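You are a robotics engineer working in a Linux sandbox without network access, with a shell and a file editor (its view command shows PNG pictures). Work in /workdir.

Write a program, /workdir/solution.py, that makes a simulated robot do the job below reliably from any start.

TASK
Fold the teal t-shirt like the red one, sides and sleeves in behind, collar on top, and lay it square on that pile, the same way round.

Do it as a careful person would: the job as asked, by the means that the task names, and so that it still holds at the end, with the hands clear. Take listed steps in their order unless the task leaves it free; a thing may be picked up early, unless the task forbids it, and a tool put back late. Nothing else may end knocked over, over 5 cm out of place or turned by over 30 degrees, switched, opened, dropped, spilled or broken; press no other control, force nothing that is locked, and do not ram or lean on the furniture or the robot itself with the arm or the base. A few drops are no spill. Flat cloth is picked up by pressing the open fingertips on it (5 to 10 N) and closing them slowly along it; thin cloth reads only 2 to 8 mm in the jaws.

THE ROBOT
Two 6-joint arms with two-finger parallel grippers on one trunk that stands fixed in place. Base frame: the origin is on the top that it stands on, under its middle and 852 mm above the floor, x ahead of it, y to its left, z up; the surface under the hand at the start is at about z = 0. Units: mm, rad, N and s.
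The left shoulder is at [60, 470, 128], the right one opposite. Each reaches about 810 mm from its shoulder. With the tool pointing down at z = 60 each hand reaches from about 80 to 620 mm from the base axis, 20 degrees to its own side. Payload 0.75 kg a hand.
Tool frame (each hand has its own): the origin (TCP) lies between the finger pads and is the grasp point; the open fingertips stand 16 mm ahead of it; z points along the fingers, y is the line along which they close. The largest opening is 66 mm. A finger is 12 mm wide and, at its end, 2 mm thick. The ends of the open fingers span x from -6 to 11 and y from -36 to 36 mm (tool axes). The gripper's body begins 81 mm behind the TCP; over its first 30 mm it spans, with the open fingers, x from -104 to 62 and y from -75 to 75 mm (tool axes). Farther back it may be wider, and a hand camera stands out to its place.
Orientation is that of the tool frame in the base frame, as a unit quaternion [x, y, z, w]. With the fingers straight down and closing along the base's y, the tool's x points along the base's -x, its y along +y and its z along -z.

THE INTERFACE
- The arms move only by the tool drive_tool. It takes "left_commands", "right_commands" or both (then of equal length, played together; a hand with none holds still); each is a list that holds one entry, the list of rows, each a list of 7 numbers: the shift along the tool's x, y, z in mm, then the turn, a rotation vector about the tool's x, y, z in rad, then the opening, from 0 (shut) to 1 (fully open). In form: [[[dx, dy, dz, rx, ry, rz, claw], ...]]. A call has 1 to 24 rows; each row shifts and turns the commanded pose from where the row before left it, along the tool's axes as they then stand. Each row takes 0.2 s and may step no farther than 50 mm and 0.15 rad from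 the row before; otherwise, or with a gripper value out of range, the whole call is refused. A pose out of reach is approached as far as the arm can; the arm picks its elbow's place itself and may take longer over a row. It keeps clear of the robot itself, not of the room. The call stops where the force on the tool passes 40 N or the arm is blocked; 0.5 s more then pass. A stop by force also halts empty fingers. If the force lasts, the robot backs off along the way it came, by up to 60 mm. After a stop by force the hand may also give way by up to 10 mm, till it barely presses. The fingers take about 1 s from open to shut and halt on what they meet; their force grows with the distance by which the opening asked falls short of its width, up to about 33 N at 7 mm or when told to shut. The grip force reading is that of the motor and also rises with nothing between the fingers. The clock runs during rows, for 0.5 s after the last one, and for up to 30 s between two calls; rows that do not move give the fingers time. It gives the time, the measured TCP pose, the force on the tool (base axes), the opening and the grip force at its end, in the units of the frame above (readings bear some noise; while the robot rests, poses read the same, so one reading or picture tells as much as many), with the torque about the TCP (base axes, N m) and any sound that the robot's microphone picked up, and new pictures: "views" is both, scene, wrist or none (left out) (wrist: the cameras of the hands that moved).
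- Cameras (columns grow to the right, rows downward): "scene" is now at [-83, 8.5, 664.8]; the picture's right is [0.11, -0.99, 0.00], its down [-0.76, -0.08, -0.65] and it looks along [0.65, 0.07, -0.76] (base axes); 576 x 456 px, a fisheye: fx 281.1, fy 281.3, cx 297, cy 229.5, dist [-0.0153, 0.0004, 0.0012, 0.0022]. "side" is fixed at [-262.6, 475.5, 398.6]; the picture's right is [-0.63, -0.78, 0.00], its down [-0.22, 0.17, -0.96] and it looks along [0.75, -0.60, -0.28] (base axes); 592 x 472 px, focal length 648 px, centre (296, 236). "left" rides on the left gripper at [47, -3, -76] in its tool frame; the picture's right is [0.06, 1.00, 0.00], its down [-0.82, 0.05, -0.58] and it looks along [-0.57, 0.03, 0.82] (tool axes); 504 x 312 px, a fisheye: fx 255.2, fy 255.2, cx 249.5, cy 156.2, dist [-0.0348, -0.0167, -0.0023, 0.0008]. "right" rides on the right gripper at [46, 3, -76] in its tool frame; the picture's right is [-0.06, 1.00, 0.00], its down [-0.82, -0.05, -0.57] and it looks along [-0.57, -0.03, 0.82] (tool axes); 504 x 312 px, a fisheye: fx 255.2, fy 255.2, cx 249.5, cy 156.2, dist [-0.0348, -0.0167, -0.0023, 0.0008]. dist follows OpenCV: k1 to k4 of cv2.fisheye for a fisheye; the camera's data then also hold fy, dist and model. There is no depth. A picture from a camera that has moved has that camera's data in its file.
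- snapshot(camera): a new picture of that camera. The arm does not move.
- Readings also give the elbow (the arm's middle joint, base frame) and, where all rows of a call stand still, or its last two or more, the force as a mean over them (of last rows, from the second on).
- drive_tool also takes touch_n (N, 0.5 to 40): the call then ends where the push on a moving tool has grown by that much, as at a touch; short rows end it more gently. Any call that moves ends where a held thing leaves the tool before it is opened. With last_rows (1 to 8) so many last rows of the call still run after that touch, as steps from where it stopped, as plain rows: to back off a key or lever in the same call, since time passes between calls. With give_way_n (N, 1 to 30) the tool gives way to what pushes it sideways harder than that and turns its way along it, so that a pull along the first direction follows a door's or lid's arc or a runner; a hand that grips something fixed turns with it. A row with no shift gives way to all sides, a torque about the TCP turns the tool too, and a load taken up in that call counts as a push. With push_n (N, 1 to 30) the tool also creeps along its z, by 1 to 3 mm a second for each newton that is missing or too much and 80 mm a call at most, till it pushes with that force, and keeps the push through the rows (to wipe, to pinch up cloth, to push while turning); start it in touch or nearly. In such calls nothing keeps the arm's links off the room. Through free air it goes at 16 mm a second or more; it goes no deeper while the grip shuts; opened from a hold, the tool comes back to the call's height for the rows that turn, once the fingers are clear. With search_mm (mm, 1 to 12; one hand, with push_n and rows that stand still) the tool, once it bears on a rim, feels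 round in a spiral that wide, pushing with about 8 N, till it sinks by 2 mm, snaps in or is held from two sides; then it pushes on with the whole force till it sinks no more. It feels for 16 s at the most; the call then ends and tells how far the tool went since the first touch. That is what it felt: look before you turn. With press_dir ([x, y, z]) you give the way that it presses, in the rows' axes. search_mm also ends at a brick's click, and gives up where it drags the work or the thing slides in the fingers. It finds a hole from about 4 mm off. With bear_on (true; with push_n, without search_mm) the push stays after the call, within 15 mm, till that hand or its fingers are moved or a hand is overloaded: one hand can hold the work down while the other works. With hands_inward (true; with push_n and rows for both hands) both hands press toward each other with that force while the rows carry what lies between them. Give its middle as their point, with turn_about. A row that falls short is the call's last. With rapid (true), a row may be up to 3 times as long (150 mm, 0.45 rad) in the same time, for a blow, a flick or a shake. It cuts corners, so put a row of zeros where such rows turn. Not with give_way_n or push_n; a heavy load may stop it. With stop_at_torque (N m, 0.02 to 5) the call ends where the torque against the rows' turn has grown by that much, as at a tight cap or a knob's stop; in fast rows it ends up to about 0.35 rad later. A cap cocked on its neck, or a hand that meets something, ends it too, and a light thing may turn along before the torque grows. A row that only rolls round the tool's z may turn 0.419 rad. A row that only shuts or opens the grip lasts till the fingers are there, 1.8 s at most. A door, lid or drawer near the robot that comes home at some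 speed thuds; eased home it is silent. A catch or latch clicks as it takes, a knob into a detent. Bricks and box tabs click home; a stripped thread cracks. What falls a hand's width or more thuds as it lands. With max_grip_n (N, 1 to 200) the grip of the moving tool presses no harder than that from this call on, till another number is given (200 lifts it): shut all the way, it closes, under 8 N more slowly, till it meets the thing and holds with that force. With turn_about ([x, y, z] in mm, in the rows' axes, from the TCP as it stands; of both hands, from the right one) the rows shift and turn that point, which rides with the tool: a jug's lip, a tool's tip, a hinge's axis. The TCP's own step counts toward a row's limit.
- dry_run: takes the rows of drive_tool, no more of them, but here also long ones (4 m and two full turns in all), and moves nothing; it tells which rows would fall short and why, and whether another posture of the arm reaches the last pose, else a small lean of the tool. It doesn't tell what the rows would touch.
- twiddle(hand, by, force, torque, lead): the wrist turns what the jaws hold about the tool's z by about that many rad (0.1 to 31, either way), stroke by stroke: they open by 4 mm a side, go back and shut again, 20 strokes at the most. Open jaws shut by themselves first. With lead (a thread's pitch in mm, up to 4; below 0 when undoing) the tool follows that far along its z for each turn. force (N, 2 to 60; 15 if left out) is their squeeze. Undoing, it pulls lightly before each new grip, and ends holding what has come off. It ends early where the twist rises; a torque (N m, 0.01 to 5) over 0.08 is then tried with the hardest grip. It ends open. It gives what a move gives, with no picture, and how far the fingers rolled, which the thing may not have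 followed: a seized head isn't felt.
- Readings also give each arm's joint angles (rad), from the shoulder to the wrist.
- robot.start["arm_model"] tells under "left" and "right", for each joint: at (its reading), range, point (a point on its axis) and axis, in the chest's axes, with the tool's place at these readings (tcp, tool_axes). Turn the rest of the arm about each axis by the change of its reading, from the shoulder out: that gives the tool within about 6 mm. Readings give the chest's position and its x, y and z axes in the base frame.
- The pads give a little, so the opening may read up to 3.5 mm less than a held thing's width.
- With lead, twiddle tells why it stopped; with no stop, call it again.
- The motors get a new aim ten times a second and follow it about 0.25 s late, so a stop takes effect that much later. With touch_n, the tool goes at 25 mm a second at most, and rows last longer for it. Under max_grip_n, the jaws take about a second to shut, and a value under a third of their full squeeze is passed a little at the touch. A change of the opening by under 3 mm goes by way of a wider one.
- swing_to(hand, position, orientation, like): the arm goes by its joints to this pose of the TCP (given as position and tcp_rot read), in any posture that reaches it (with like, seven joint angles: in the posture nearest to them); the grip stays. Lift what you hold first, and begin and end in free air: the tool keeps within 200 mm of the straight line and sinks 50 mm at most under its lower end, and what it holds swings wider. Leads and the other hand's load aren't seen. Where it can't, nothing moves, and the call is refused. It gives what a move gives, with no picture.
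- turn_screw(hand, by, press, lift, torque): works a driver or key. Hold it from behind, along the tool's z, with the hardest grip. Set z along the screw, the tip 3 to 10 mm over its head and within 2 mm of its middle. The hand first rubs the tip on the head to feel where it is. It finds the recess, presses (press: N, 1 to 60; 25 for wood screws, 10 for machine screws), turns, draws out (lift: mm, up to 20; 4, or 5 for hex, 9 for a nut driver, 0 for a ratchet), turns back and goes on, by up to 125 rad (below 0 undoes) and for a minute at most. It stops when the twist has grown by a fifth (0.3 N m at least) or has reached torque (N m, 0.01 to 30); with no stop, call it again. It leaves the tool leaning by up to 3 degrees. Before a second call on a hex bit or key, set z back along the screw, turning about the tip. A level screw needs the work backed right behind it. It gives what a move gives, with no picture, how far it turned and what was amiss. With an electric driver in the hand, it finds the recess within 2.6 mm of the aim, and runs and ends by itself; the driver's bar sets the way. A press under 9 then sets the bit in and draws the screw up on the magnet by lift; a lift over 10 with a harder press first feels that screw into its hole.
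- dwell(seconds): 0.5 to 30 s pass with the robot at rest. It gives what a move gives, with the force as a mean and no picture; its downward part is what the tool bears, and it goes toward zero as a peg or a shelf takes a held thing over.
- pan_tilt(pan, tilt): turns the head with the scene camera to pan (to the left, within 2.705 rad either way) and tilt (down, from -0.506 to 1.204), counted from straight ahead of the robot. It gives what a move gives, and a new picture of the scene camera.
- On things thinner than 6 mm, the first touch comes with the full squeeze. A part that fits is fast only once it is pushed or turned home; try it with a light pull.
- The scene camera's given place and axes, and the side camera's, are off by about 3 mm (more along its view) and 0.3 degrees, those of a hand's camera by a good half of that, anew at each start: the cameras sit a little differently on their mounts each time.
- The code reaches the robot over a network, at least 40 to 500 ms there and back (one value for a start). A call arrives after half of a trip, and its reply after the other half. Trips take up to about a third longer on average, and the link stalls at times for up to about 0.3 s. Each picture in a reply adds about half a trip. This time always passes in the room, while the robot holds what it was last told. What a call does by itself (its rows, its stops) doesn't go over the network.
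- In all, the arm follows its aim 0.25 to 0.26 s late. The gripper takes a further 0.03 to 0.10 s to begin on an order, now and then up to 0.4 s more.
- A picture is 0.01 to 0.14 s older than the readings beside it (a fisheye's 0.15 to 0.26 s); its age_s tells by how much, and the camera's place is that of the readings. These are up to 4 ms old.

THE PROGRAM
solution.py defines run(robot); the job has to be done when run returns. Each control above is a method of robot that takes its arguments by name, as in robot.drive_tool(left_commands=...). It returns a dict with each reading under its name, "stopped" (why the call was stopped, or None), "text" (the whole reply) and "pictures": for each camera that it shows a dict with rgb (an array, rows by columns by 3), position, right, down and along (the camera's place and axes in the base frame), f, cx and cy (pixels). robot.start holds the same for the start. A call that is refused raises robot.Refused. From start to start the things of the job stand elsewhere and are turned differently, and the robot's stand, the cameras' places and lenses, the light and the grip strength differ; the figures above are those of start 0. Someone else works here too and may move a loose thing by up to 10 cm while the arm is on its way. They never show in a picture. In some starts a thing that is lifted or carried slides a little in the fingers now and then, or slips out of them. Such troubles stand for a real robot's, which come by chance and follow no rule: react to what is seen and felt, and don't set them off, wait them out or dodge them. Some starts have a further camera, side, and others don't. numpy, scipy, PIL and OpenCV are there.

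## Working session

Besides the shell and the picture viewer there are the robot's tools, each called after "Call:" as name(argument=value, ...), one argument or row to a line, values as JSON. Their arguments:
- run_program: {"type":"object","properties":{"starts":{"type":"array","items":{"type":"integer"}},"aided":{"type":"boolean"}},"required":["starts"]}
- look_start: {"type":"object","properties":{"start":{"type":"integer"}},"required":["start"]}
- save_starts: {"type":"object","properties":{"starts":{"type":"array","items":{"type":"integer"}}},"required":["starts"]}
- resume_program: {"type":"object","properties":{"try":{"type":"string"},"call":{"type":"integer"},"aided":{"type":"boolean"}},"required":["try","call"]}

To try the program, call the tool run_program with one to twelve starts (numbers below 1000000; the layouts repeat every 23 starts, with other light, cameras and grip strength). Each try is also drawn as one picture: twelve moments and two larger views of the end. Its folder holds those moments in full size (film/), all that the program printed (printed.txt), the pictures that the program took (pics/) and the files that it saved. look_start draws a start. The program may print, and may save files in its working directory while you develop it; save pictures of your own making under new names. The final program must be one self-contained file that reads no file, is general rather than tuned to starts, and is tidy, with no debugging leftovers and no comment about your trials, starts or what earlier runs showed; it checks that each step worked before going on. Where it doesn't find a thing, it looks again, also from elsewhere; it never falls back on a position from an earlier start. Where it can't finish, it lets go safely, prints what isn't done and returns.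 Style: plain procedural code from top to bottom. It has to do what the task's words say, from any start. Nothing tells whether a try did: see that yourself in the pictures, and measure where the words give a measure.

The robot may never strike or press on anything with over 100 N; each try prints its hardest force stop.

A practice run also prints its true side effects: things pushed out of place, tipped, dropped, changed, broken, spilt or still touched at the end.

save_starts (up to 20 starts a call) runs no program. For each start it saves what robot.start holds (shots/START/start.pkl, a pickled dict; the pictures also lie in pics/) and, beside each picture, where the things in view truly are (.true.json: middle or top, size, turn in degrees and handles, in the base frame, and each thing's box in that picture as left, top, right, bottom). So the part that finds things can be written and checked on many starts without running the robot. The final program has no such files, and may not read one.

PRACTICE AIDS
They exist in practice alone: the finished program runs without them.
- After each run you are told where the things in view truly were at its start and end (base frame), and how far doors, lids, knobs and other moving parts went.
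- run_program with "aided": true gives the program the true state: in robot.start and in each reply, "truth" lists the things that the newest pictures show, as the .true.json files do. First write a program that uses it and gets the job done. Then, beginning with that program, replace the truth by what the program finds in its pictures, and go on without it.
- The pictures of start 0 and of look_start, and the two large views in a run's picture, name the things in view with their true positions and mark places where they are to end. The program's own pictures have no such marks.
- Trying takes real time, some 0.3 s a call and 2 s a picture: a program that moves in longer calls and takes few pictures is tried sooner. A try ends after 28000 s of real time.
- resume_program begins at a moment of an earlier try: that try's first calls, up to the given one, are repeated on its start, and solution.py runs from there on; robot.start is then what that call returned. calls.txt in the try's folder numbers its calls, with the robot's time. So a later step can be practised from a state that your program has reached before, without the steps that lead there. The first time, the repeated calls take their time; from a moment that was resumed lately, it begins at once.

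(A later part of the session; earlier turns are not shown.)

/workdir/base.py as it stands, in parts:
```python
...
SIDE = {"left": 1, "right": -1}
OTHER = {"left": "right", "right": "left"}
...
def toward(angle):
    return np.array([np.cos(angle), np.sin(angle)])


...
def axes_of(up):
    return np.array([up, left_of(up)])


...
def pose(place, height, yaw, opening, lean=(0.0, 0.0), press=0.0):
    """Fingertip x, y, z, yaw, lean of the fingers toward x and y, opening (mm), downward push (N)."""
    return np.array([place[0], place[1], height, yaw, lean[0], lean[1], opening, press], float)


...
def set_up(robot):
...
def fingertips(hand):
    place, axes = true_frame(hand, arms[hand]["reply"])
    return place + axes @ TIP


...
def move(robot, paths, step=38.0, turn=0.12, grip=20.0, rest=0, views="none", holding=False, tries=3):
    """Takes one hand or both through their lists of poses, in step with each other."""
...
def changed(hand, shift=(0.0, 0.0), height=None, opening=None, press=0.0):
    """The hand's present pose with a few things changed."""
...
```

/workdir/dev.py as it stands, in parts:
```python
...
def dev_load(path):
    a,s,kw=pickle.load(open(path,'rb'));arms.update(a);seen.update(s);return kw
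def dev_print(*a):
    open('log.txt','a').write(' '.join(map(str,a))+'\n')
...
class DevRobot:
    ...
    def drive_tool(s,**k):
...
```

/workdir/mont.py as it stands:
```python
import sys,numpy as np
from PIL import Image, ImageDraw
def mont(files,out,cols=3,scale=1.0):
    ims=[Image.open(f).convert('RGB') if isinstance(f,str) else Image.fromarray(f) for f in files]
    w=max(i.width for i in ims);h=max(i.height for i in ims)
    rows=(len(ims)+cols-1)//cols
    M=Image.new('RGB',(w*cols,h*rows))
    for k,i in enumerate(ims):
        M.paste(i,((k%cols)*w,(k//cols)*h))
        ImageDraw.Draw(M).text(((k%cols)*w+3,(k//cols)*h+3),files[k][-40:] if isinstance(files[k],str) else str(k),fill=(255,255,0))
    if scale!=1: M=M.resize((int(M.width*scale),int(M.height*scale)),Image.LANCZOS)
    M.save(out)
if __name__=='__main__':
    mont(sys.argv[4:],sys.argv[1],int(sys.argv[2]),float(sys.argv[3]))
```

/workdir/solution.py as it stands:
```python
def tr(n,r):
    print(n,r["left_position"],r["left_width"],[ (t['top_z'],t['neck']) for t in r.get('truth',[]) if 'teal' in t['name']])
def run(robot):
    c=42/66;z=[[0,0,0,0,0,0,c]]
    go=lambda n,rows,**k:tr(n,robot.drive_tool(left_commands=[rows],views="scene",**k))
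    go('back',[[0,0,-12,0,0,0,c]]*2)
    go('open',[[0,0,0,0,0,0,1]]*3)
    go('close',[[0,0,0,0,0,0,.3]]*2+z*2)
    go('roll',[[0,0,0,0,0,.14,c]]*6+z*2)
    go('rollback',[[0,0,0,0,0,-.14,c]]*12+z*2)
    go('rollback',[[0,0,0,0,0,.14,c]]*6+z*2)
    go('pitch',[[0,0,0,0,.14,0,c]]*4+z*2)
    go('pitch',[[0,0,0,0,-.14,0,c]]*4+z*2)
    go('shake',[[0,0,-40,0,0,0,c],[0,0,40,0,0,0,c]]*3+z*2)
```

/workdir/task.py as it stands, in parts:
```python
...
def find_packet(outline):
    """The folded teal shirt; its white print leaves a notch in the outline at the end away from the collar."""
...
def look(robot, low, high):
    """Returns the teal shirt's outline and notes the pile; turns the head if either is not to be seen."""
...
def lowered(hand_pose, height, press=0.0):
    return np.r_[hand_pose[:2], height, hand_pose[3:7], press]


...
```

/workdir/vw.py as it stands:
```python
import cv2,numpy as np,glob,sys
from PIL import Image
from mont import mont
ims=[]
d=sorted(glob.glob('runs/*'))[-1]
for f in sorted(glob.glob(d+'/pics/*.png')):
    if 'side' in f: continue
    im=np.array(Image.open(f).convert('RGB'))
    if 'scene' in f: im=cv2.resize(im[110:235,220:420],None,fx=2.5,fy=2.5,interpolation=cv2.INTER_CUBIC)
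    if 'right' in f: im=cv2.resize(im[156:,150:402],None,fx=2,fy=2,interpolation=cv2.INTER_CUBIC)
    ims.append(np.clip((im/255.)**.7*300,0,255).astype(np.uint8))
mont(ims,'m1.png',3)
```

```bash
cd /workdir && cp solution_016.py solution.py; grep -v TRUTH runs/017_start124/log.txt | sed -n '/SAVED s4/,$p' | cut -c1-150; grep TRUTH runs/017_start124/log.txt | tail -12 | cut -c1-70;  python3 - <<'E'
import cv2,numpy as np,glob,sys
from PIL import Image
from mont import mont
ims=[]
for f in sorted(glob.glob('runs/017_start124/pics/*scene.png'))[-18:]:
    im=np.array(Image.open(f).convert('RGB'))
    im=cv2.resize(im[160:300,330:470],None,fx=1.8,fy=1.8,interpolation=cv2.INTER_CUBIC)
    ims.append(np.clip((im/255.)**.7*300,0,255).astype(np.uint8))
mont(ims,'m1.png',6)
E
```

```text
SAVED s4 at 204.2
misses [ 15.05  -4.17 -39.98   7.7 ] [27.57 -6.15] -0.047797702734124314 169.87255739476436 154.0605876908329
208 pinch/press_down | r [ 193 -190  131] e[-1 -5  2] F[ -3 -10  -3] w43.5 
unmoved 0.0 [0. 0.]
209 pinch/press_down | r [ 193 -190   73] e[0 1 7] F[1 1 4] w43.5 
211 pinch/press_down | r [ 193 -190   46] e[-1  0  4] F[ 1  2 12] w43.5 
214 draw_onto_pile/pinch | r [ 207 -204   44] e[-4  7  5] F[ 0 10 20] w6.3 
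215 draw_onto_pile/pinch | r [ 207 -204   55] e[-3  1 -4] F[ 1  4 -3] w4.5 
218 stack/draw_onto_pile | r [ 186 -184   54] e[1 3 6] F[1 0 6] w4.5 
221 draw_onto_pile/release | r [ 179 -177  114] e[ 0 -2 -5] F[ 2  0 -9] w24.0 
224 look/park | l [320 410 230] e[-1  1  0] F[ 2 -1 -1] w40.8 | r [ 320 -410  230] e[ 0 -2 -2] F[-9  0 -8] w45.3 
225 look/park | l [320 410 230] e[-1  1  0] F[ 2 -1  0] w40.8 | r [ 320 -410  230] e[ 0 -2 -1] F[-8 -2 -7] w39.6 
SAVED s5 at 225.2
misses [ 16.53   8.3  -28.65  -5.3 ] [24.86  7.19] -0.04522142111295002 169.08906896665593 169.47301603658448
230 pinch/press_down | r [ 179 -310  131] e[-1  1 -2] F[6 6 3] w44.1 
unmoved 0.0 [0. 0.]
232 pinch/press_down | r [ 179 -310   73] e[-1  0  1] F[5 5 2] w44.1 
234 pinch/press_down | r [ 179 -310   46] e[0 2 3] F[-1 -1 32] w42.3 
235 pinch/press_down | r [ 179 -310   42] e[2 2 3] F[ 2  2 24] w43.8 
236 pinch/press_down | r [ 179 -310   38] e[-1 -1  0] F[1 1 9] w44.1 
238 pinch/press_down | r [ 179 -310   34] e[-1 -1  1] F[ 2 -2 12] w43.8 
240 draw_onto_pile/pinch | r [ 195 -298   29] e[-6 -3 -2] F[-8 -7  4] w0.6 
241 draw_onto_pile/pinch | r [ 195 -298   55] e[-2 -2 -5] F[-1  1 -9] w0.6 
244 pinch/release | r [ 175 -313  115] e[-2 -3 -4] F[-1  2 -8] w24.3 
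Trouble the fingers have missed the cloth
248 look/park | l [320 410 230] e[-1  1  0] F[ 2 -1 -1] w40.8 | r [ 320 -410  230] e[-5  0 -2] F[-7 -2 -8] w39.9 
250 look/park | l [320 410 230] e[-1  1  0] F[ 1 -1 -1] w40.8 | r [ 320 -410  230] e[-5  0 -2] F[-7 -1 -6] w39.9 
SAVED s5 at 249.8
misses [  7.97 -56.74  -5.27  46.52] [  4.92 -48.28] -0.13780121988513816 145.15513207227062 174.0992835122346
254 pinch/press_down | r [ 208 -181  131] e[-3 -4  1] F[-2 -4 -1] w43.8 
unmoved 0.0 [ 6.17 -0.19]
256 pinch/press_down | r [ 208 -181   73] e[-1  1  8] F[2 0 6] w43.8 
258 pinch/press_down | r [ 208 -181   46] e[-1  1  3] F[ 1  1 14] w44.1 
259 pinch/press_down | r [ 208 -181   42] e[-1  0  6] F[ 1  4 24] w44.1 
261 draw_onto_pile/pinch | r [ 220 -197   42] e[-2  4  6] F[-1  8 19] w4.2 
262 draw_onto_pile/pinch | r [ 220 -197   55] e[-3 -1 -3] F[-1  1 -6] w4.2 
265 stack/draw_onto_pile | r [ 183 -167   54] e[1 0 5] F[1 2 7] w4.2 
268 draw_onto_pile/release | r [ 176 -160  114] e[-3 -5 -7] F[ 1  0 -8] w23.7 
271 look/park | l [320 410 230] e[-1  1  1] F[1 0 0] w40.8 | r [ 320 -410  230] e[-5 -1 -5] F[-9 -1 -8] w40.2 
272 look/park | l [320 410 230] e[-1  1  1] F[1 0 0] w40.8 | r [ 320 -410  230] e[-5 -1 -4] F[-9  0 -7] w40.2 
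SAVED s5 at 272.1
misses [-21.67 -38.39  28.81  38.83] [-24.76 -31.91] -0.12448231717665514 156.52418034902877 174.65660155854044
277 pinch/press_down | r [ 313 -180  131] e[-2 -3  1] F[ -8 -10  -2] w44.1 
unmoved 0.0 [ 0.07 -0.  ]
279 pinch/press_down | r [ 313 -180   73] e[1 1 5] F[2 2 6] w44.1 
280 pinch/press_down | r [ 313 -180   46] e[-2  0  3] F[ 0 -2  8] w44.1 
282 pinch/press_down | r [ 313 -180   42] e[-1  0  6] F[ 2  2 14] w44.4 
284 draw_onto_pile/pinch | r [ 297 -191   42] e[3 3 5] F[13 10 16] w4.5 
285 draw_onto_pile/pinch | r [ 297 -191   55] e[-2 -1 -4] F[ 3  4 -6] w3.9 
288 stack/draw_onto_pile | r [ 327 -157   54] e[-2 -1  6] F[-2 -1  4] w3.9 
291 draw_onto_pile/release | r [ 335 -151  114] e[-4 -3 -6] F[-1  0 -8] w23.7 
296 look/park | l [320 410 230] e[-1  1  1] F[0 1 0] w40.8 | r [ 320 -410  230] e[-2  0 -7] F[ 4  1 -5] w39.9 
297 look/park | l [320 410 230] e[-1  1  1] F[1 0 0] w40.8 | r [ 320 -410  230] e[-2  0 -7] F[ 4  2 -3] w39.9 
SAVED s5 at 297.0
misses [ -6.28 -13.62   8.02  22.21] [ -6.29 -18.48] -0.04347652938905178 172.03788867556582 175.1917124698686
302 pinch/press_down | r [ 328 -160  131] e[-5 -4  3] F[ -9 -10  -3] w43.5 
unmoved 1.4142135623730923 [0. 0.]
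303 pinch/press_down | r [ 328 -160   73] e[-2  1  6] F[2 2 4] w43.5 
305 pinch/press_down | r [ 328 -160   46] e[-3  0  3] F[ 2  4 10] w43.8 
306 pinch/press_down | r [ 328 -160   42] e[-2  1  6] F[ 4  3 16] w44.1 
309 draw_onto_pile/pinch | r [ 312 -172   42] e[2 4 6] F[11 12 15] w4.8 
310 draw_onto_pile/pinch | r [ 312 -172   55] e[-2 -1 -4] F[ 2  3 -6] w4.8 
312 stack/draw_onto_pile | r [ 329 -157   54] e[-3  1  5] F[0 2 6] w4.8 
315 draw_onto_pile/release | r [ 336 -151  114] e[-5  0 -6] F[ 0  0 -8] w23.7 
319 look/park | l [320 410 230] e[-1  1  1] F[0 0 0] w40.8 | r [ 320 -410  230] e[-2  0 -6] F[ 3  2 -5] w39.6 
321 look/park | l [320 410 230] e[-1  1  1] F[1 0 0] w40.8 | r [ 320 -410  230] e[-2  0 -5] F[ 4  1 -4] w39.6 
SAVED s5 at 320.6
misses [ 4.99 -1.18 -4.41 14.55] [ 5.82 -9.15] -0.0386574157232098 175.46950285898808 174.4124576098121
TRUTH {'name': 'teal t-shirt', 'centre': [263.0, -271.0, 51.0], 'corne
TRUTH {'name': 'teal t-shirt', 'centre': [263.0, -271.0, 51.0], 'corne
TRUTH {'name': 'teal t-shirt', 'centre': [253.0, -257.0, 52.0], 'corne
TRUTH {'name': 'teal t-shirt', 'centre': [253.0, -257.0, 52.0], 'corne
TRUTH {'name': 'teal t-shirt', 'centre': [254.0, -267.0, 45.0], 'corne
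TRUTH {'name': 'teal t-shirt', 'centre': [254.0, -267.0, 45.0], 'corne
TRUTH {'name': 'teal t-shirt', 'centre': [229.0, -249.0, 49.0], 'corne
TRUTH {'name': 'teal t-shirt', 'centre': [229.0, -249.0, 49.0], 'corne
TRUTH {'name': 'teal t-shirt', 'centre': [248.0, -232.0, 51.0], 'corne
TRUTH {'name': 'teal t-shirt', 'centre': [248.0, -232.0, 51.0], 'corne
TRUTH {'name': 'teal t-shirt', 'centre': [257.0, -223.0, 52.0], 'corne
TRUTH {'name': 'teal t-shirt', 'centre': [257.0, -223.0, 52.0], 'corne
```

View /workdir/m1.png

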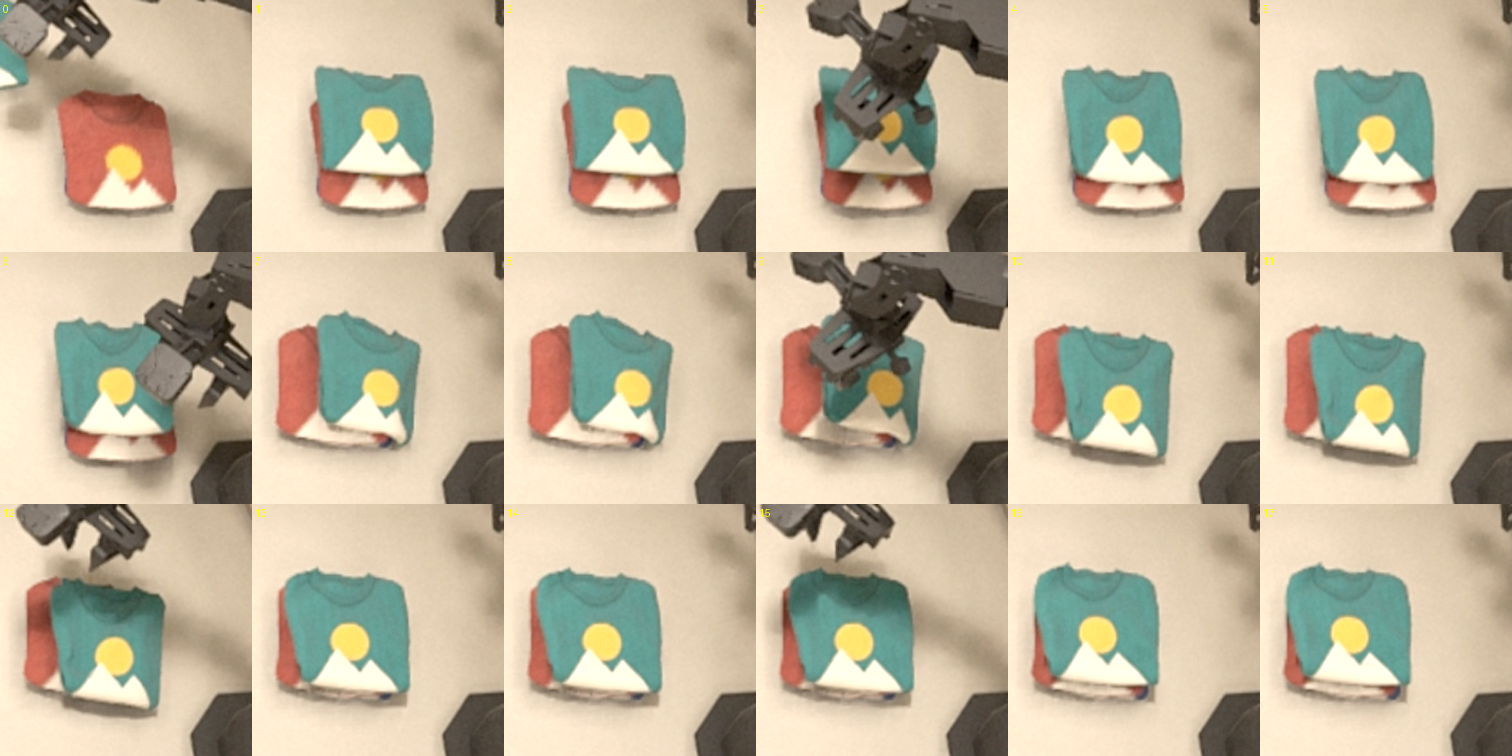

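View /workdir/runs/017_start119/film.png

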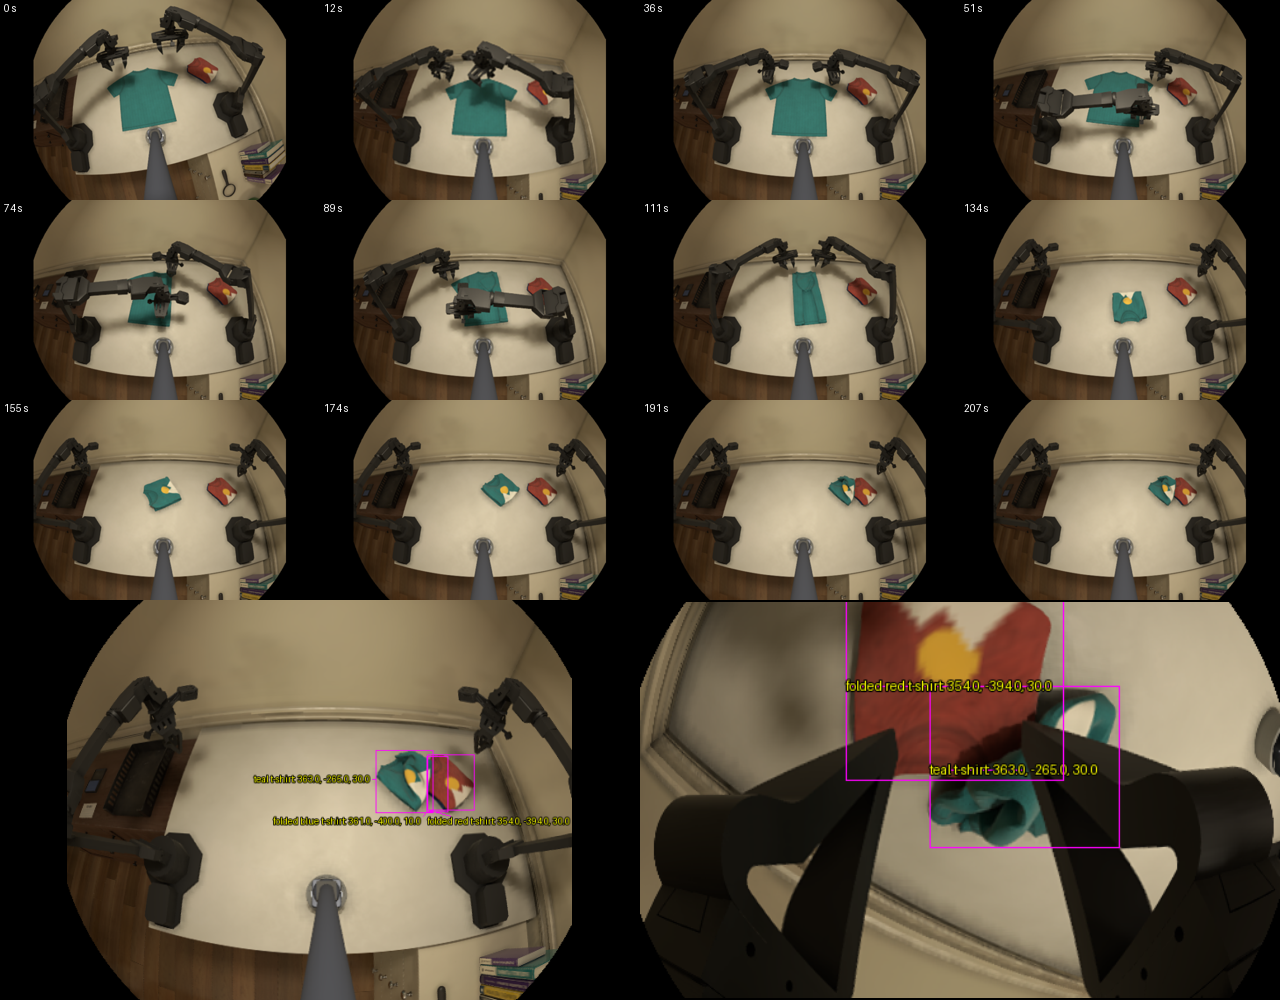

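```bash
cd /workdir && for s in 115 120; do grep -v TRUTH runs/017_start$s/log.txt | sed -n '/INJECTED/,$p' | head -22| cut -c1-250; done; python3 - <<'E'
import cv2,numpy as np,glob,sys,json
from PIL import Image
from mont import mont
ims=[]
for s in (126,120,115,122):
    d=f'runs/017_start{s}/'
    L=open(d+'log.txt').read().split('\n');i=[k for k,l in enumerate(L) if 'INJECTED' in l][0]
    n=sum(1 for l in L[:i] if '/park' in l or l.startswith('unmoved'))
    F=sorted(glob.glob(d+'pics/*scene.png'))
    for f in F[n:n+5]:
        im=np.array(Image.open(f).convert('RGB'))
        im=cv2.resize(im[120:320,200:400],None,fx=1.5,fy=1.5,interpolation=cv2.INTER_CUBIC)
        ims.append(np.clip((im/255.)**.7*280,0,255).astype(np.uint8))
mont(ims,'m1.png',5)
E
```

```text
INJECTED SLIP left [22]
109 fold_in_half/swing_over | l [287  39  99] e[16 22 31] F[  9 -11  -2] w0.0 | r [300 -89  99] e[18 -1  1] F[10  8 -2] w3.6 injected
114 fold_in_half/swing_over | l [499  55  14] e[ 0  2 11] F[-20  16  -1] w0.0 | r [511 -67  14] e[ 0  2 17] F[-21 -14   0] w3.6 
117 swing_over/release | l [497  80  74] e[-2  1  3] F[-1  0 -8] w23.8 | r [513 -92  74] e[-4  3  9] F[ 1  2 -8] w24.5 
120 look/park | l [320 410 230] e[0 1 4] F[12 -2  5] w40.0 | r [ 320 -410  230] e[-2  1  3] F[12  2  4] w39.6 
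follow [145.22 -40.82   0.07] 3.729791264038811
room half 0.0 {'hem': array([140., -30.]), 'up': array([1.  , 0.05])} 0.0
SAVED s1 at 120.3
strip 341.6334043785284 [(80, 84), (84, 87), (84, 82), (77, 76), (-3, 72)]
124 pinch/press_down | l [456  20  88] e[-6  6  1] F[-14  13  -2] w37.4 | r [463 -89  88] e[-1 -4  2] F[-14  -9   0] w37.1 
unmoved 5.0 [0.47 0.01]
126 pinch/press_down | l [456  20  30] e[-3  3  6] F[ 3 -2  6] w37.4 | r [463 -89  30] e[ 0 -2  7] F[1 1 5] w37.1 
127 pinch/press_down | l [456  20   3] e[-5  5  7] F[-1  2 18] w37.1 | r [463 -89   3] e[-3 -5 10] F[ 3  0 18] w36.7 
130 fold_in_half/pinch | l [457   3   4] e[ 0 16 -3] F[-16  19   9] w0.0 | r [462 -73   7] e[-1 -8  0] F[-14  -9   6] w3.2 
131 fold_in_half/pinch | l [457   3  14] e[ -6   9 -12] F[ 9 -7 -6] w0.0 | r [462 -73  14] e[-1 -6 -5] F[ 3  0 -6] w3.2 
133 pinch/release | l [455  28  74] e[-4  5 -6] F[-2  0 -9] w23.8 | r [463 -98  74] e[-3 -2 -5] F[ 0  2 -8] w23.8 
Trouble the fingers have missed the cloth
137 look/park | l [320 410 230] e[-1  4  2] F[11 -5  4] w40.0 | r [ 320 -410  230] e[-1 -1  3] F[12  3  4] w39.6 
follow [144.76 -42.05   0.07] 0.879081317564945
room half 0.0 {'hem': array([140., -30.]), 'up': array([1.  , 0.05])} 0.0
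SAVED s1 at 137.0
strip 342.02792706019085 [(80, 82), (85, 86), (85, 83), (75, 79), (-3, 70)]
INJECTED SLIP right [16]
118 fold_in_half/swing_over | l [283  45  97] e[110  12  -7] F[ 13 -12  -3] w3.6 | r [295 -82  97] e[109  -7  26] F[11 10 -3] w0.0 injected
122 fold_in_half/swing_over | l [490  64  14] e[ 1  0 19] F[-20  17  -1] w3.6 | r [502 -58  14] e[ 1 -1 14] F[-22 -18  -2] w0.0 
125 swing_over/release | l [487  89  74] e[-4 -1  9] F[-1  0 -8] w24.1 | r [504 -83  74] e[-3  0  6] F[-2 -1 -8] w24.5 
129 look/park | l [320 410 230] e[-1  0  6] F[13 -4  6] w40.1 | r [ 320 -410  230] e[ 1 -1  7] F[12  4  4] w42.5 
follow [145.63 -27.93   0.13] 2.6561572245580884
room half 0.0 {'hem': array([150., -20.]), 'up': array([0.99, 0.15])} 0.0
SAVED s1 at 128.6
strip 346.0995057991959 [(87, 81), (88, 86), (88, 86), (84, 84), (81, 42)]
132 pinch/press_down | l [451  91  88] e[-3  4  3] F[-16  15  -4] w36.7 | r [471 -59  88] e[-3 -5 -2] F[-18 -17  -5] w36.5 
unmoved 2.1213203435596313 [0. 0.]
134 pinch/press_down | l [451  91  30] e[-1  1  9] F[ 3 -1  5] w36.7 | r [471 -59  30] e[-1 -2  6] F[4 1 5] w36.5 
136 pinch/press_down | l [451  91   3] e[-5  5 -2] F[ 3 -2  8] w36.7 | r [471 -59   3] e[-4 -5  3] F[ 8  6 16] w36.7 
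137 pinch/press_down | l [451  91  -1] e[-4  5  3] F[ 6 -5 15] w37.1 | r [471 -59  -1] e[-4 -5  7] F[ 4  4 19] w36.7 
138 pinch/press_down | l [451  91  -5] e[-4  5  6] F[ 1 -1 21] w37.4 
140 fold_in_half/pinch | l [453  75  -5] e[-1  8  4] F[-14  15   9] w4.0 | r [468 -42   0] e[  0 -10   3] F[-13 -15  11] w3.8 
141 fold_in_half/pinch | l [453  75  14] e[-2  5 -7] F[-4  6 -6] w3.8 | r [468 -42  14] e[-3 -6 -4] F[ -9 -10  -4] w2.9 
147 fold_in_half/swing_over | l [268  59  90] e[-1  5 -2] F[ 8 -8 -4] w3.6 | r [283 -76  90] e[-2 -2 -4] F[11 11 -3] w2.9 
150 fold_in_half/swing_over | l [165  45  25] e[1 2 4] F[ 1 -2  8] w3.6 | r [180 -89  25] e[-1 -1  4] F[2 2 7] w2.9 
153 swing_over/release | l [161  78  85] e[-2  7 -9] F[  0   1 -11] w24.1 | r [ 185 -122   85] e[-7 -6 -7] F[-1  2 -7] w24.3 
158 look/park | l [320 410 230] e[-5  2  2] F[-11   2  -9] w40.1 | r [ 320 -410  230] e[-6  0  2] F[-10   0  -9] w40.3 
SAVED s2 at 158.5
```

View /workdir/m1.png

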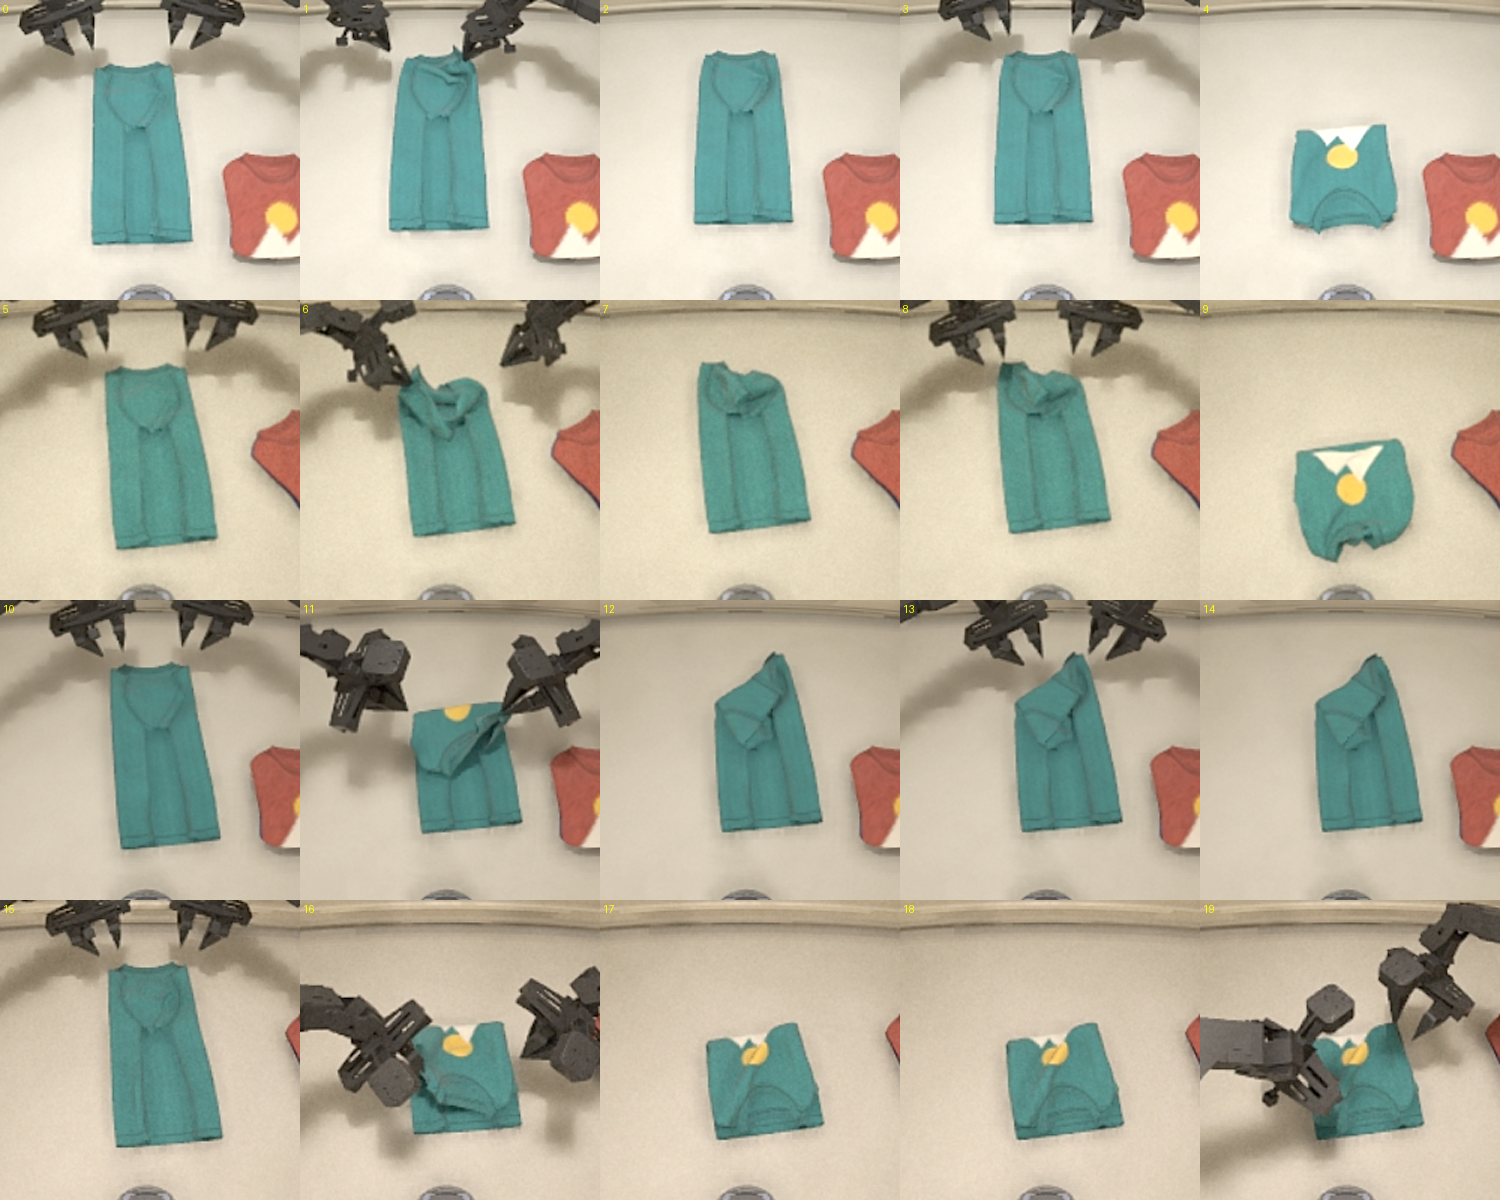

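```bash
cd /workdir && cat > solution.py <<'E'
def tr(r):
    print(r["left_position"],[ (t['top_z'],t['neck']) for t in r.get('truth',[]) if 'teal' in t['name']])
def run(robot):
    c=42/66;z=[[0,0,0,0,0,0,c]]
    tr(robot.drive_tool(left_commands=[z],right_commands=[z],views="both"))
    for k in range(2):
        tr(robot.drive_tool(left_commands=[[[0,0,-20,0,0,0,c]]*2],right_commands=[z*2],views="both"))
E
```

```text
(no output)
```

Call:
resume_program(
  try="017_start118",
  call=55,
  aided=true,
)

```text
start 118: the program ran to its end; ended at 173 s after 3 calls; force stops 0; side effects: child tee is still touched; picture: runs/021_start118/film.png
truly, at the start (base frame, mm): teal t-shirt middle [319.0, 105.0, 2.0], its own corners (two of the hem, then the upper outer ends) [[100.0, -25.0, 2.0], [130.0, 275.0, 3.0], [442.0, 324.0, 3.0], [397.0, -135.0, 3.0]], the middle of its top edge [498.0, 87.0, 2.0], 100% lying open; folded red t-shirt middle [286.0, -288.0, 30.0], turned -113.0 degrees; folded blue t-shirt middle [285.0, -297.0, 10.0], turned -116.0 degrees
truly, at the end (base frame, mm): teal t-shirt middle [323.0, 13.0, 14.0], its own corners (two of the hem, then the upper outer ends) [[269.0, 87.0, 14.0], [330.0, 102.0, 9.0], [305.0, -12.0, 5.0], [348.0, 41.0, 14.0]], the middle of its top edge [285.0, 101.0, 18.0], 27% lying open; folded red t-shirt middle [286.0, -288.0, 30.0], turned -113.0 degrees; folded blue t-shirt middle [285.0, -297.0, 10.0], turned -116.0 degrees
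[274.9, 81.0, 23.4] [(29.0, [286.0, 94.0, 4.0])]
[263.8, 96.5, 39.6] [(33.0, [284.0, 99.0, 7.0])]
[253.6, 108.8, 76.0] [(62.0, [285.0, 101.0, 18.0])]
```

```bash
cd /workdir && python3 vw.py; cp solution_016.py solution.py
```

```text
(no output)
```

View /workdir/m1.png

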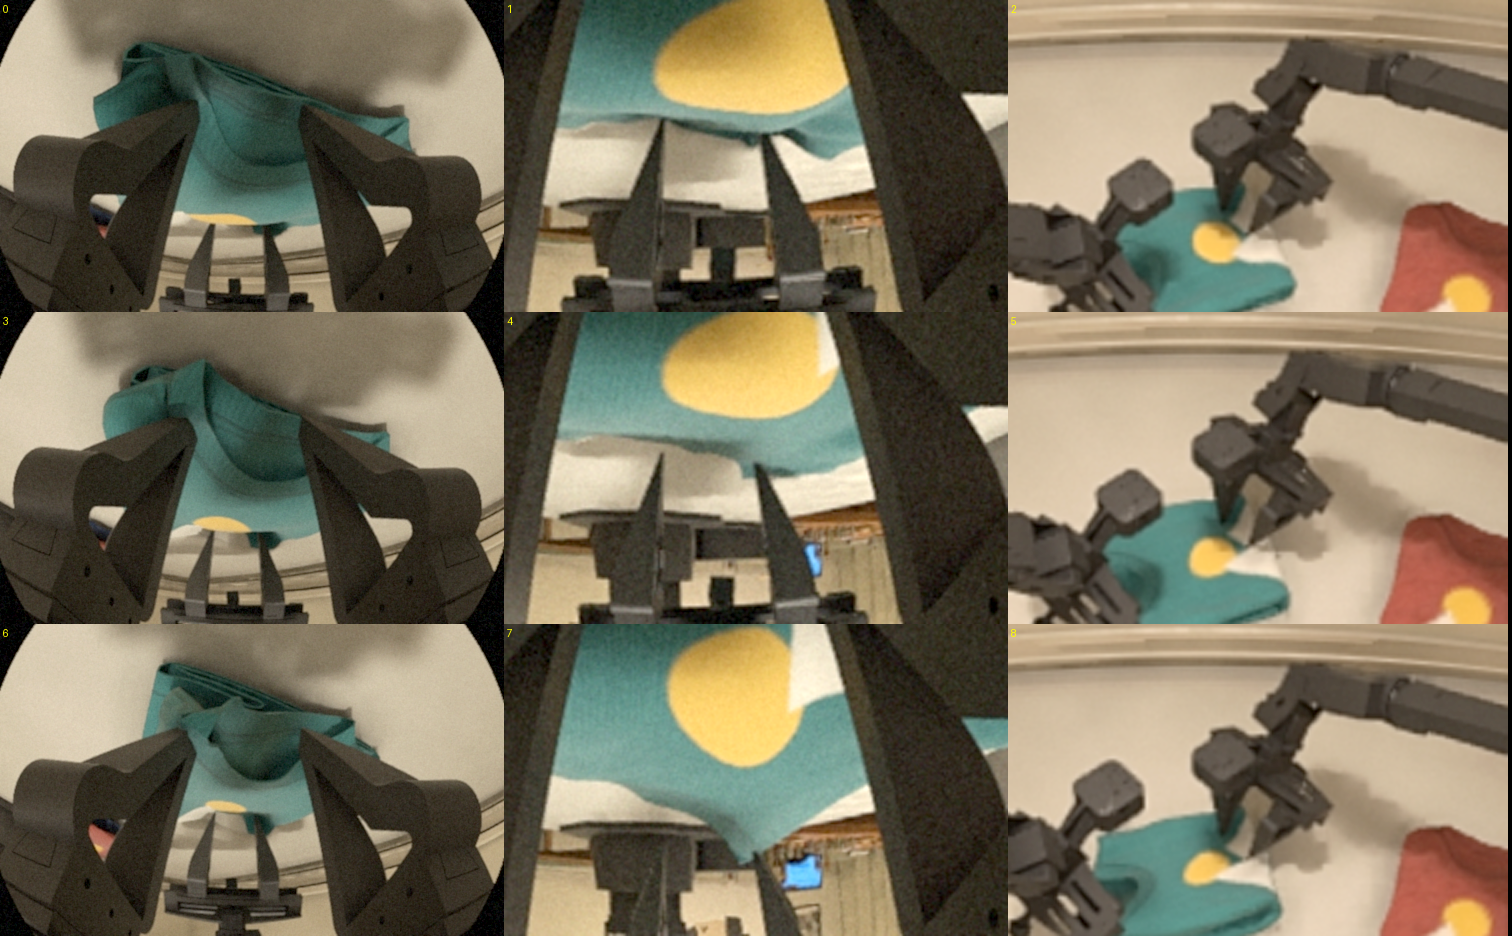

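```bash
cd /workdir && cat > solution.py <<'E'
import numpy as np
from scipy.spatial.transform import Rotation as R
def tr(r):
    print(r["left_position"],r["left_contact_force"],r["right_position"],r["right_contact_force"],[ (t['centre'],t['top_z'],t['neck']) for t in r.get('truth',[]) if 'teal' in t['name']])
def run(robot):
    c=42/66;z=[[0,0,0,0,0,0,c]];A=R.from_quat(robot.start['left_tcp_rot']).as_matrix()
    def go(v): tr(robot.drive_tool(left_commands=[[list(A.T@np.array(v,float)/2)+[0,0,0,c]]*2],right_commands=[z*2],views="scene"))
    go([0,0,45])
    for k in range(6): go([-13,15,0])
    go([0,0,45])
E
```

```text
(no output)
```

Call:
resume_program(
  try="017_start118",
  call=55,
  aided=true,
)

```text
start 118: the program ran to its end; ended at 179 s after 8 calls; force stops 0; side effects: child tee is still touched; picture: runs/022_start118/film.png
truly, at the start (base frame, mm): teal t-shirt middle [319.0, 105.0, 2.0], its own corners (two of the hem, then the upper outer ends) [[100.0, -25.0, 2.0], [130.0, 275.0, 3.0], [442.0, 324.0, 3.0], [397.0, -135.0, 3.0]], the middle of its top edge [498.0, 87.0, 2.0], 100% lying open; folded red t-shirt middle [286.0, -288.0, 30.0], turned -113.0 degrees; folded blue t-shirt middle [285.0, -297.0, 10.0], turned -116.0 degrees
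truly, at the end (base frame, mm): teal t-shirt middle [267.0, 76.0, 19.0], its own corners (two of the hem, then the upper outer ends) [[248.0, 150.0, 11.0], [316.0, 148.0, 10.0], [255.0, 50.0, 5.0], [304.0, 99.0, 16.0]], the middle of its top edge [221.0, 170.0, 32.0], 27% lying open; folded red t-shirt middle [286.0, -288.0, 30.0], turned -113.0 degrees; folded blue t-shirt middle [285.0, -297.0, 10.0], turned -116.0 degrees
[272.1, 87.1, 42.3] [0.7, 0.6, -8.3] [368.0, -35.8, 25.3] [2.2, 1.0, 11.6] [([324.0, 8.0, 11.0], 31.0, [285.0, 97.0, 8.0])]
[261.9, 99.3, 48.1] [6.4, -11.8, -3.5] [367.9, -35.7, 25.2] [2.8, 1.9, 11.2] [([324.0, 11.0, 12.0], 40.0, [287.0, 100.0, 7.0])]
[250.2, 114.6, 49.8] [8.0, -12.3, -3.5] [367.0, -34.9, 25.4] [1.8, 2.5, 10.6] [([322.0, 16.0, 12.0], 49.0, [288.0, 109.0, 13.0])]
[238.3, 128.3, 53.6] [11.5, -15.0, -3.6] [361.9, -30.8, 25.8] [-0.5, 4.2, 9.9] [([317.0, 24.0, 13.0], 50.0, [278.0, 114.0, 15.0])]
[226.2, 143.5, 54.9] [11.9, -15.4, -3.5] [360.0, -29.4, 25.8] [-3.7, 4.0, 9.5] [([309.0, 36.0, 13.0], 51.0, [267.0, 122.0, 18.0])]
[215.6, 156.8, 58.2] [13.5, -16.5, -4.2] [353.9, -25.1, 25.9] [-6.2, 6.4, 8.9] [([302.0, 44.0, 14.0], 50.0, [257.0, 128.0, 21.0])]
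[197.6, 173.6, 55.0] [4.4, -10.9, -5.3] [364.3, -34.7, 19.8] [3.3, 4.2, 4.8] [([268.0, 76.0, 14.0], 47.0, [220.0, 167.0, 3.0])]
[195.3, 176.8, 95.8] [1.3, -2.1, -8.6] [366.2, -36.9, 18.8] [2.8, 3.1, 6.6] [([267.0, 76.0, 19.0], 84.0, [221.0, 170.0, 32.0])]
```

```bash
cd /workdir && cp solution_016.py solution.py; grep -n ' 133.7 s\| 133\.[0-9] s\| 134' runs/017_start118/calls.txt; cat > e10.py <<'E'

V={}
def run(robot):
    set_up(robot);pk=dev_load('/workdir/runs/017_start118/s2.pkl')['pk']
    R=np.random.default_rng(SEED)
    for k in range(30):
        if k%10==0: pk=find_packet(look(robot,8,23))
        loc={}
        for h,s in SIDE.items():
            if ZONE=='collar':
                a=R.uniform(0.9,1.5);loc[h]=np.array([88-45*np.cos(a),s*48*np.sin(a)])+R.normal(size=2)*4-[21,0]
            else: loc[h]=np.array([R.uniform(-50,10),s*R.uniform(45,65)])
        for h,s in SIDE.items():
            yaw=-s*np.pi/2;hh=h;L=loc[OTHER[h]]
            p=pose(pk['middle']+L@axes_of(pk['up']),0,yaw,42,toward(yaw)*.45)
            move(robot,{h:[lowered(p,70),lowered(p,35)]},step=25)
            r=move(robot,{h:[lowered(p,4,FORCE)]},step=9,rest=1);z=fingertips(h)[2]
            r2=move(robot,{h:[lowered(p,75)]},step=25,views='scene')
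            t=[t['top_z'] for t in r2['truth'] if 'teal' in t['name']][0]
            dev_print('P',k,h,L.round(),round(z),r[h+'_contact_force'][2],t)
            if t>48: print('SNAG',k,h,L.round(),round(z),r[h+'_contact_force'][2],t);return
            move(robot,{h:[changed(h,(0,s*70))]})
    print('no snag in 60')
E
(cat base.py task.py dev.py e10.py; echo "SEED=1;ZONE='collar';FORCE=10") > solution.py
```

```text
41:41 133.7 s drive_tool
42:42 134.4 s snapshot
```

Call:
resume_program(
  try="017_start118",
  call=41,
  aided=true,
)

```text
start 118: the program ran to its end; ended at 604 s after 243 calls; force stops 0; side effects: none; picture: runs/023_start118/film.png
truly, at the start (base frame, mm): teal t-shirt middle [319.0, 105.0, 2.0], its own corners (two of the hem, then the upper outer ends) [[100.0, -25.0, 2.0], [130.0, 275.0, 3.0], [442.0, 324.0, 3.0], [397.0, -135.0, 3.0]], the middle of its top edge [498.0, 87.0, 2.0], 100% lying open; folded red t-shirt middle [286.0, -288.0, 30.0], turned -113.0 degrees; folded blue t-shirt middle [285.0, -297.0, 10.0], turned -116.0 degrees
truly, at the end (base frame, mm): teal t-shirt middle [146.0, -34.0, 12.0], its own corners (two of the hem, then the upper outer ends) [[57.0, -63.0, 10.0], [62.0, 3.0, 10.0], [161.0, -57.0, 5.0], [126.0, -1.0, 13.0]], the middle of its top edge [46.0, -40.0, 7.0], 28% lying open; folded red t-shirt middle [286.0, -288.0, 30.0], turned -113.0 degrees; folded blue t-shirt middle [285.0, -297.0, 10.0], turned -116.0 degrees; paperback middle [-190.0, -456.0, 57.0], turned 180.0 degrees
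no snag in 60
```

```bash
cd /workdir && cp solution_016.py solution.py; grep '^P' runs/023_start118/log.txt | paste - - - - | cut -c1-200
```

```text
P 0 left [ 66. -46.] 11 18.8 35.0	P 0 right [54. 46.] 9 15.7 33.0	P 1 left [ 40. -36.] 12 20.8 33.0	P 1 right [62. 49.] 9 15.6 33.0
P 2 left [ 50. -45.] 12 21.7 32.0	P 2 right [46. 41.] 9 14.8 32.0	P 3 left [ 51. -38.] 12 21.0 32.0	P 3 right [42. 41.] 9 15.6 32.0
P 4 left [ 46. -41.] 12 20.8 32.0	P 4 right [55. 47.] 9 14.6 32.0	P 5 left [ 56. -43.] 12 22.5 32.0	P 5 right [37. 38.] 9 15.1 31.0
P 6 left [ 49. -49.] 13 21.5 32.0	P 6 right [45. 46.] 9 14.5 31.0	P 7 left [ 51. -47.] 12 21.4 31.0	P 7 right [41. 41.] 9 14.6 31.0
P 8 left [ 46. -43.] 12 20.0 31.0	P 8 right [63. 49.] 9 16.5 31.0	P 9 left [ 56. -49.] 12 19.8 32.0	P 9 right [36. 43.] 9 15.6 31.0
P 10 left [ 60. -49.] 11 21.0 32.0	P 10 right [40. 34.] 9 15.7 31.0	P 11 left [ 47. -41.] 12 21.7 31.0	P 11 right [57. 39.] 9 14.7 31.0
P 12 left [ 54. -52.] 12 22.0 31.0	P 12 right [52. 45.] 9 15.6 31.0	P 13 left [ 51. -52.] 12 22.1 31.0	P 13 right [59. 51.] 9 13.9 31.0
P 14 left [ 49. -41.] 12 22.4 31.0	P 14 right [43. 36.] 9 15.0 31.0	P 15 left [ 49. -51.] 12 22.1 31.0	P 15 right [44. 40.] 9 14.2 31.0
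P 16 left [ 52. -43.] 13 22.2 31.0	P 16 right [54. 40.] 9 17.0 31.0	P 17 left [ 48. -51.] 12 23.1 31.0	P 17 right [57. 51.] 9 16.4 31.0
P 18 left [ 44. -38.] 13 23.0 32.0	P 18 right [44. 39.] 9 16.2 31.0	P 19 left [ 51. -44.] 12 23.1 32.0	P 19 right [42. 37.] 9 15.3 31.0
P 20 left [ 60. -48.] 11 22.7 31.0	P 20 right [53. 37.] 9 17.4 31.0	P 21 left [ 45. -40.] 12 22.4 31.0	P 21 right [46. 38.] 8 16.7 31.0
P 22 left [ 52. -49.] 11 24.1 31.0	P 22 right [59. 46.] 9 15.6 31.0	P 23 left [ 44. -41.] 11 24.6 31.0	P 23 right [46. 40.] 9 16.5 31.0
P 24 left [ 52. -50.] 11 23.4 31.0	P 24 right [56. 46.] 8 16.5 31.0	P 25 left [ 50. -43.] 12 22.0 31.0	P 25 right [46. 39.] 9 16.9 31.0
P 26 left [ 39. -44.] 12 23.5 31.0	P 26 right [55. 39.] 8 12.2 31.0	P 27 left [ 51. -41.] 13 24.3 31.0	P 27 right [55. 44.] 8 17.8 31.0
P 28 left [ 54. -46.] 12 23.7 31.0	P 28 right [64. 45.] 9 16.4 31.0	P 29 left [ 61. -53.] 12 24.8 31.0	P 29 right [51. 38.] 9 16.4 31.0
```

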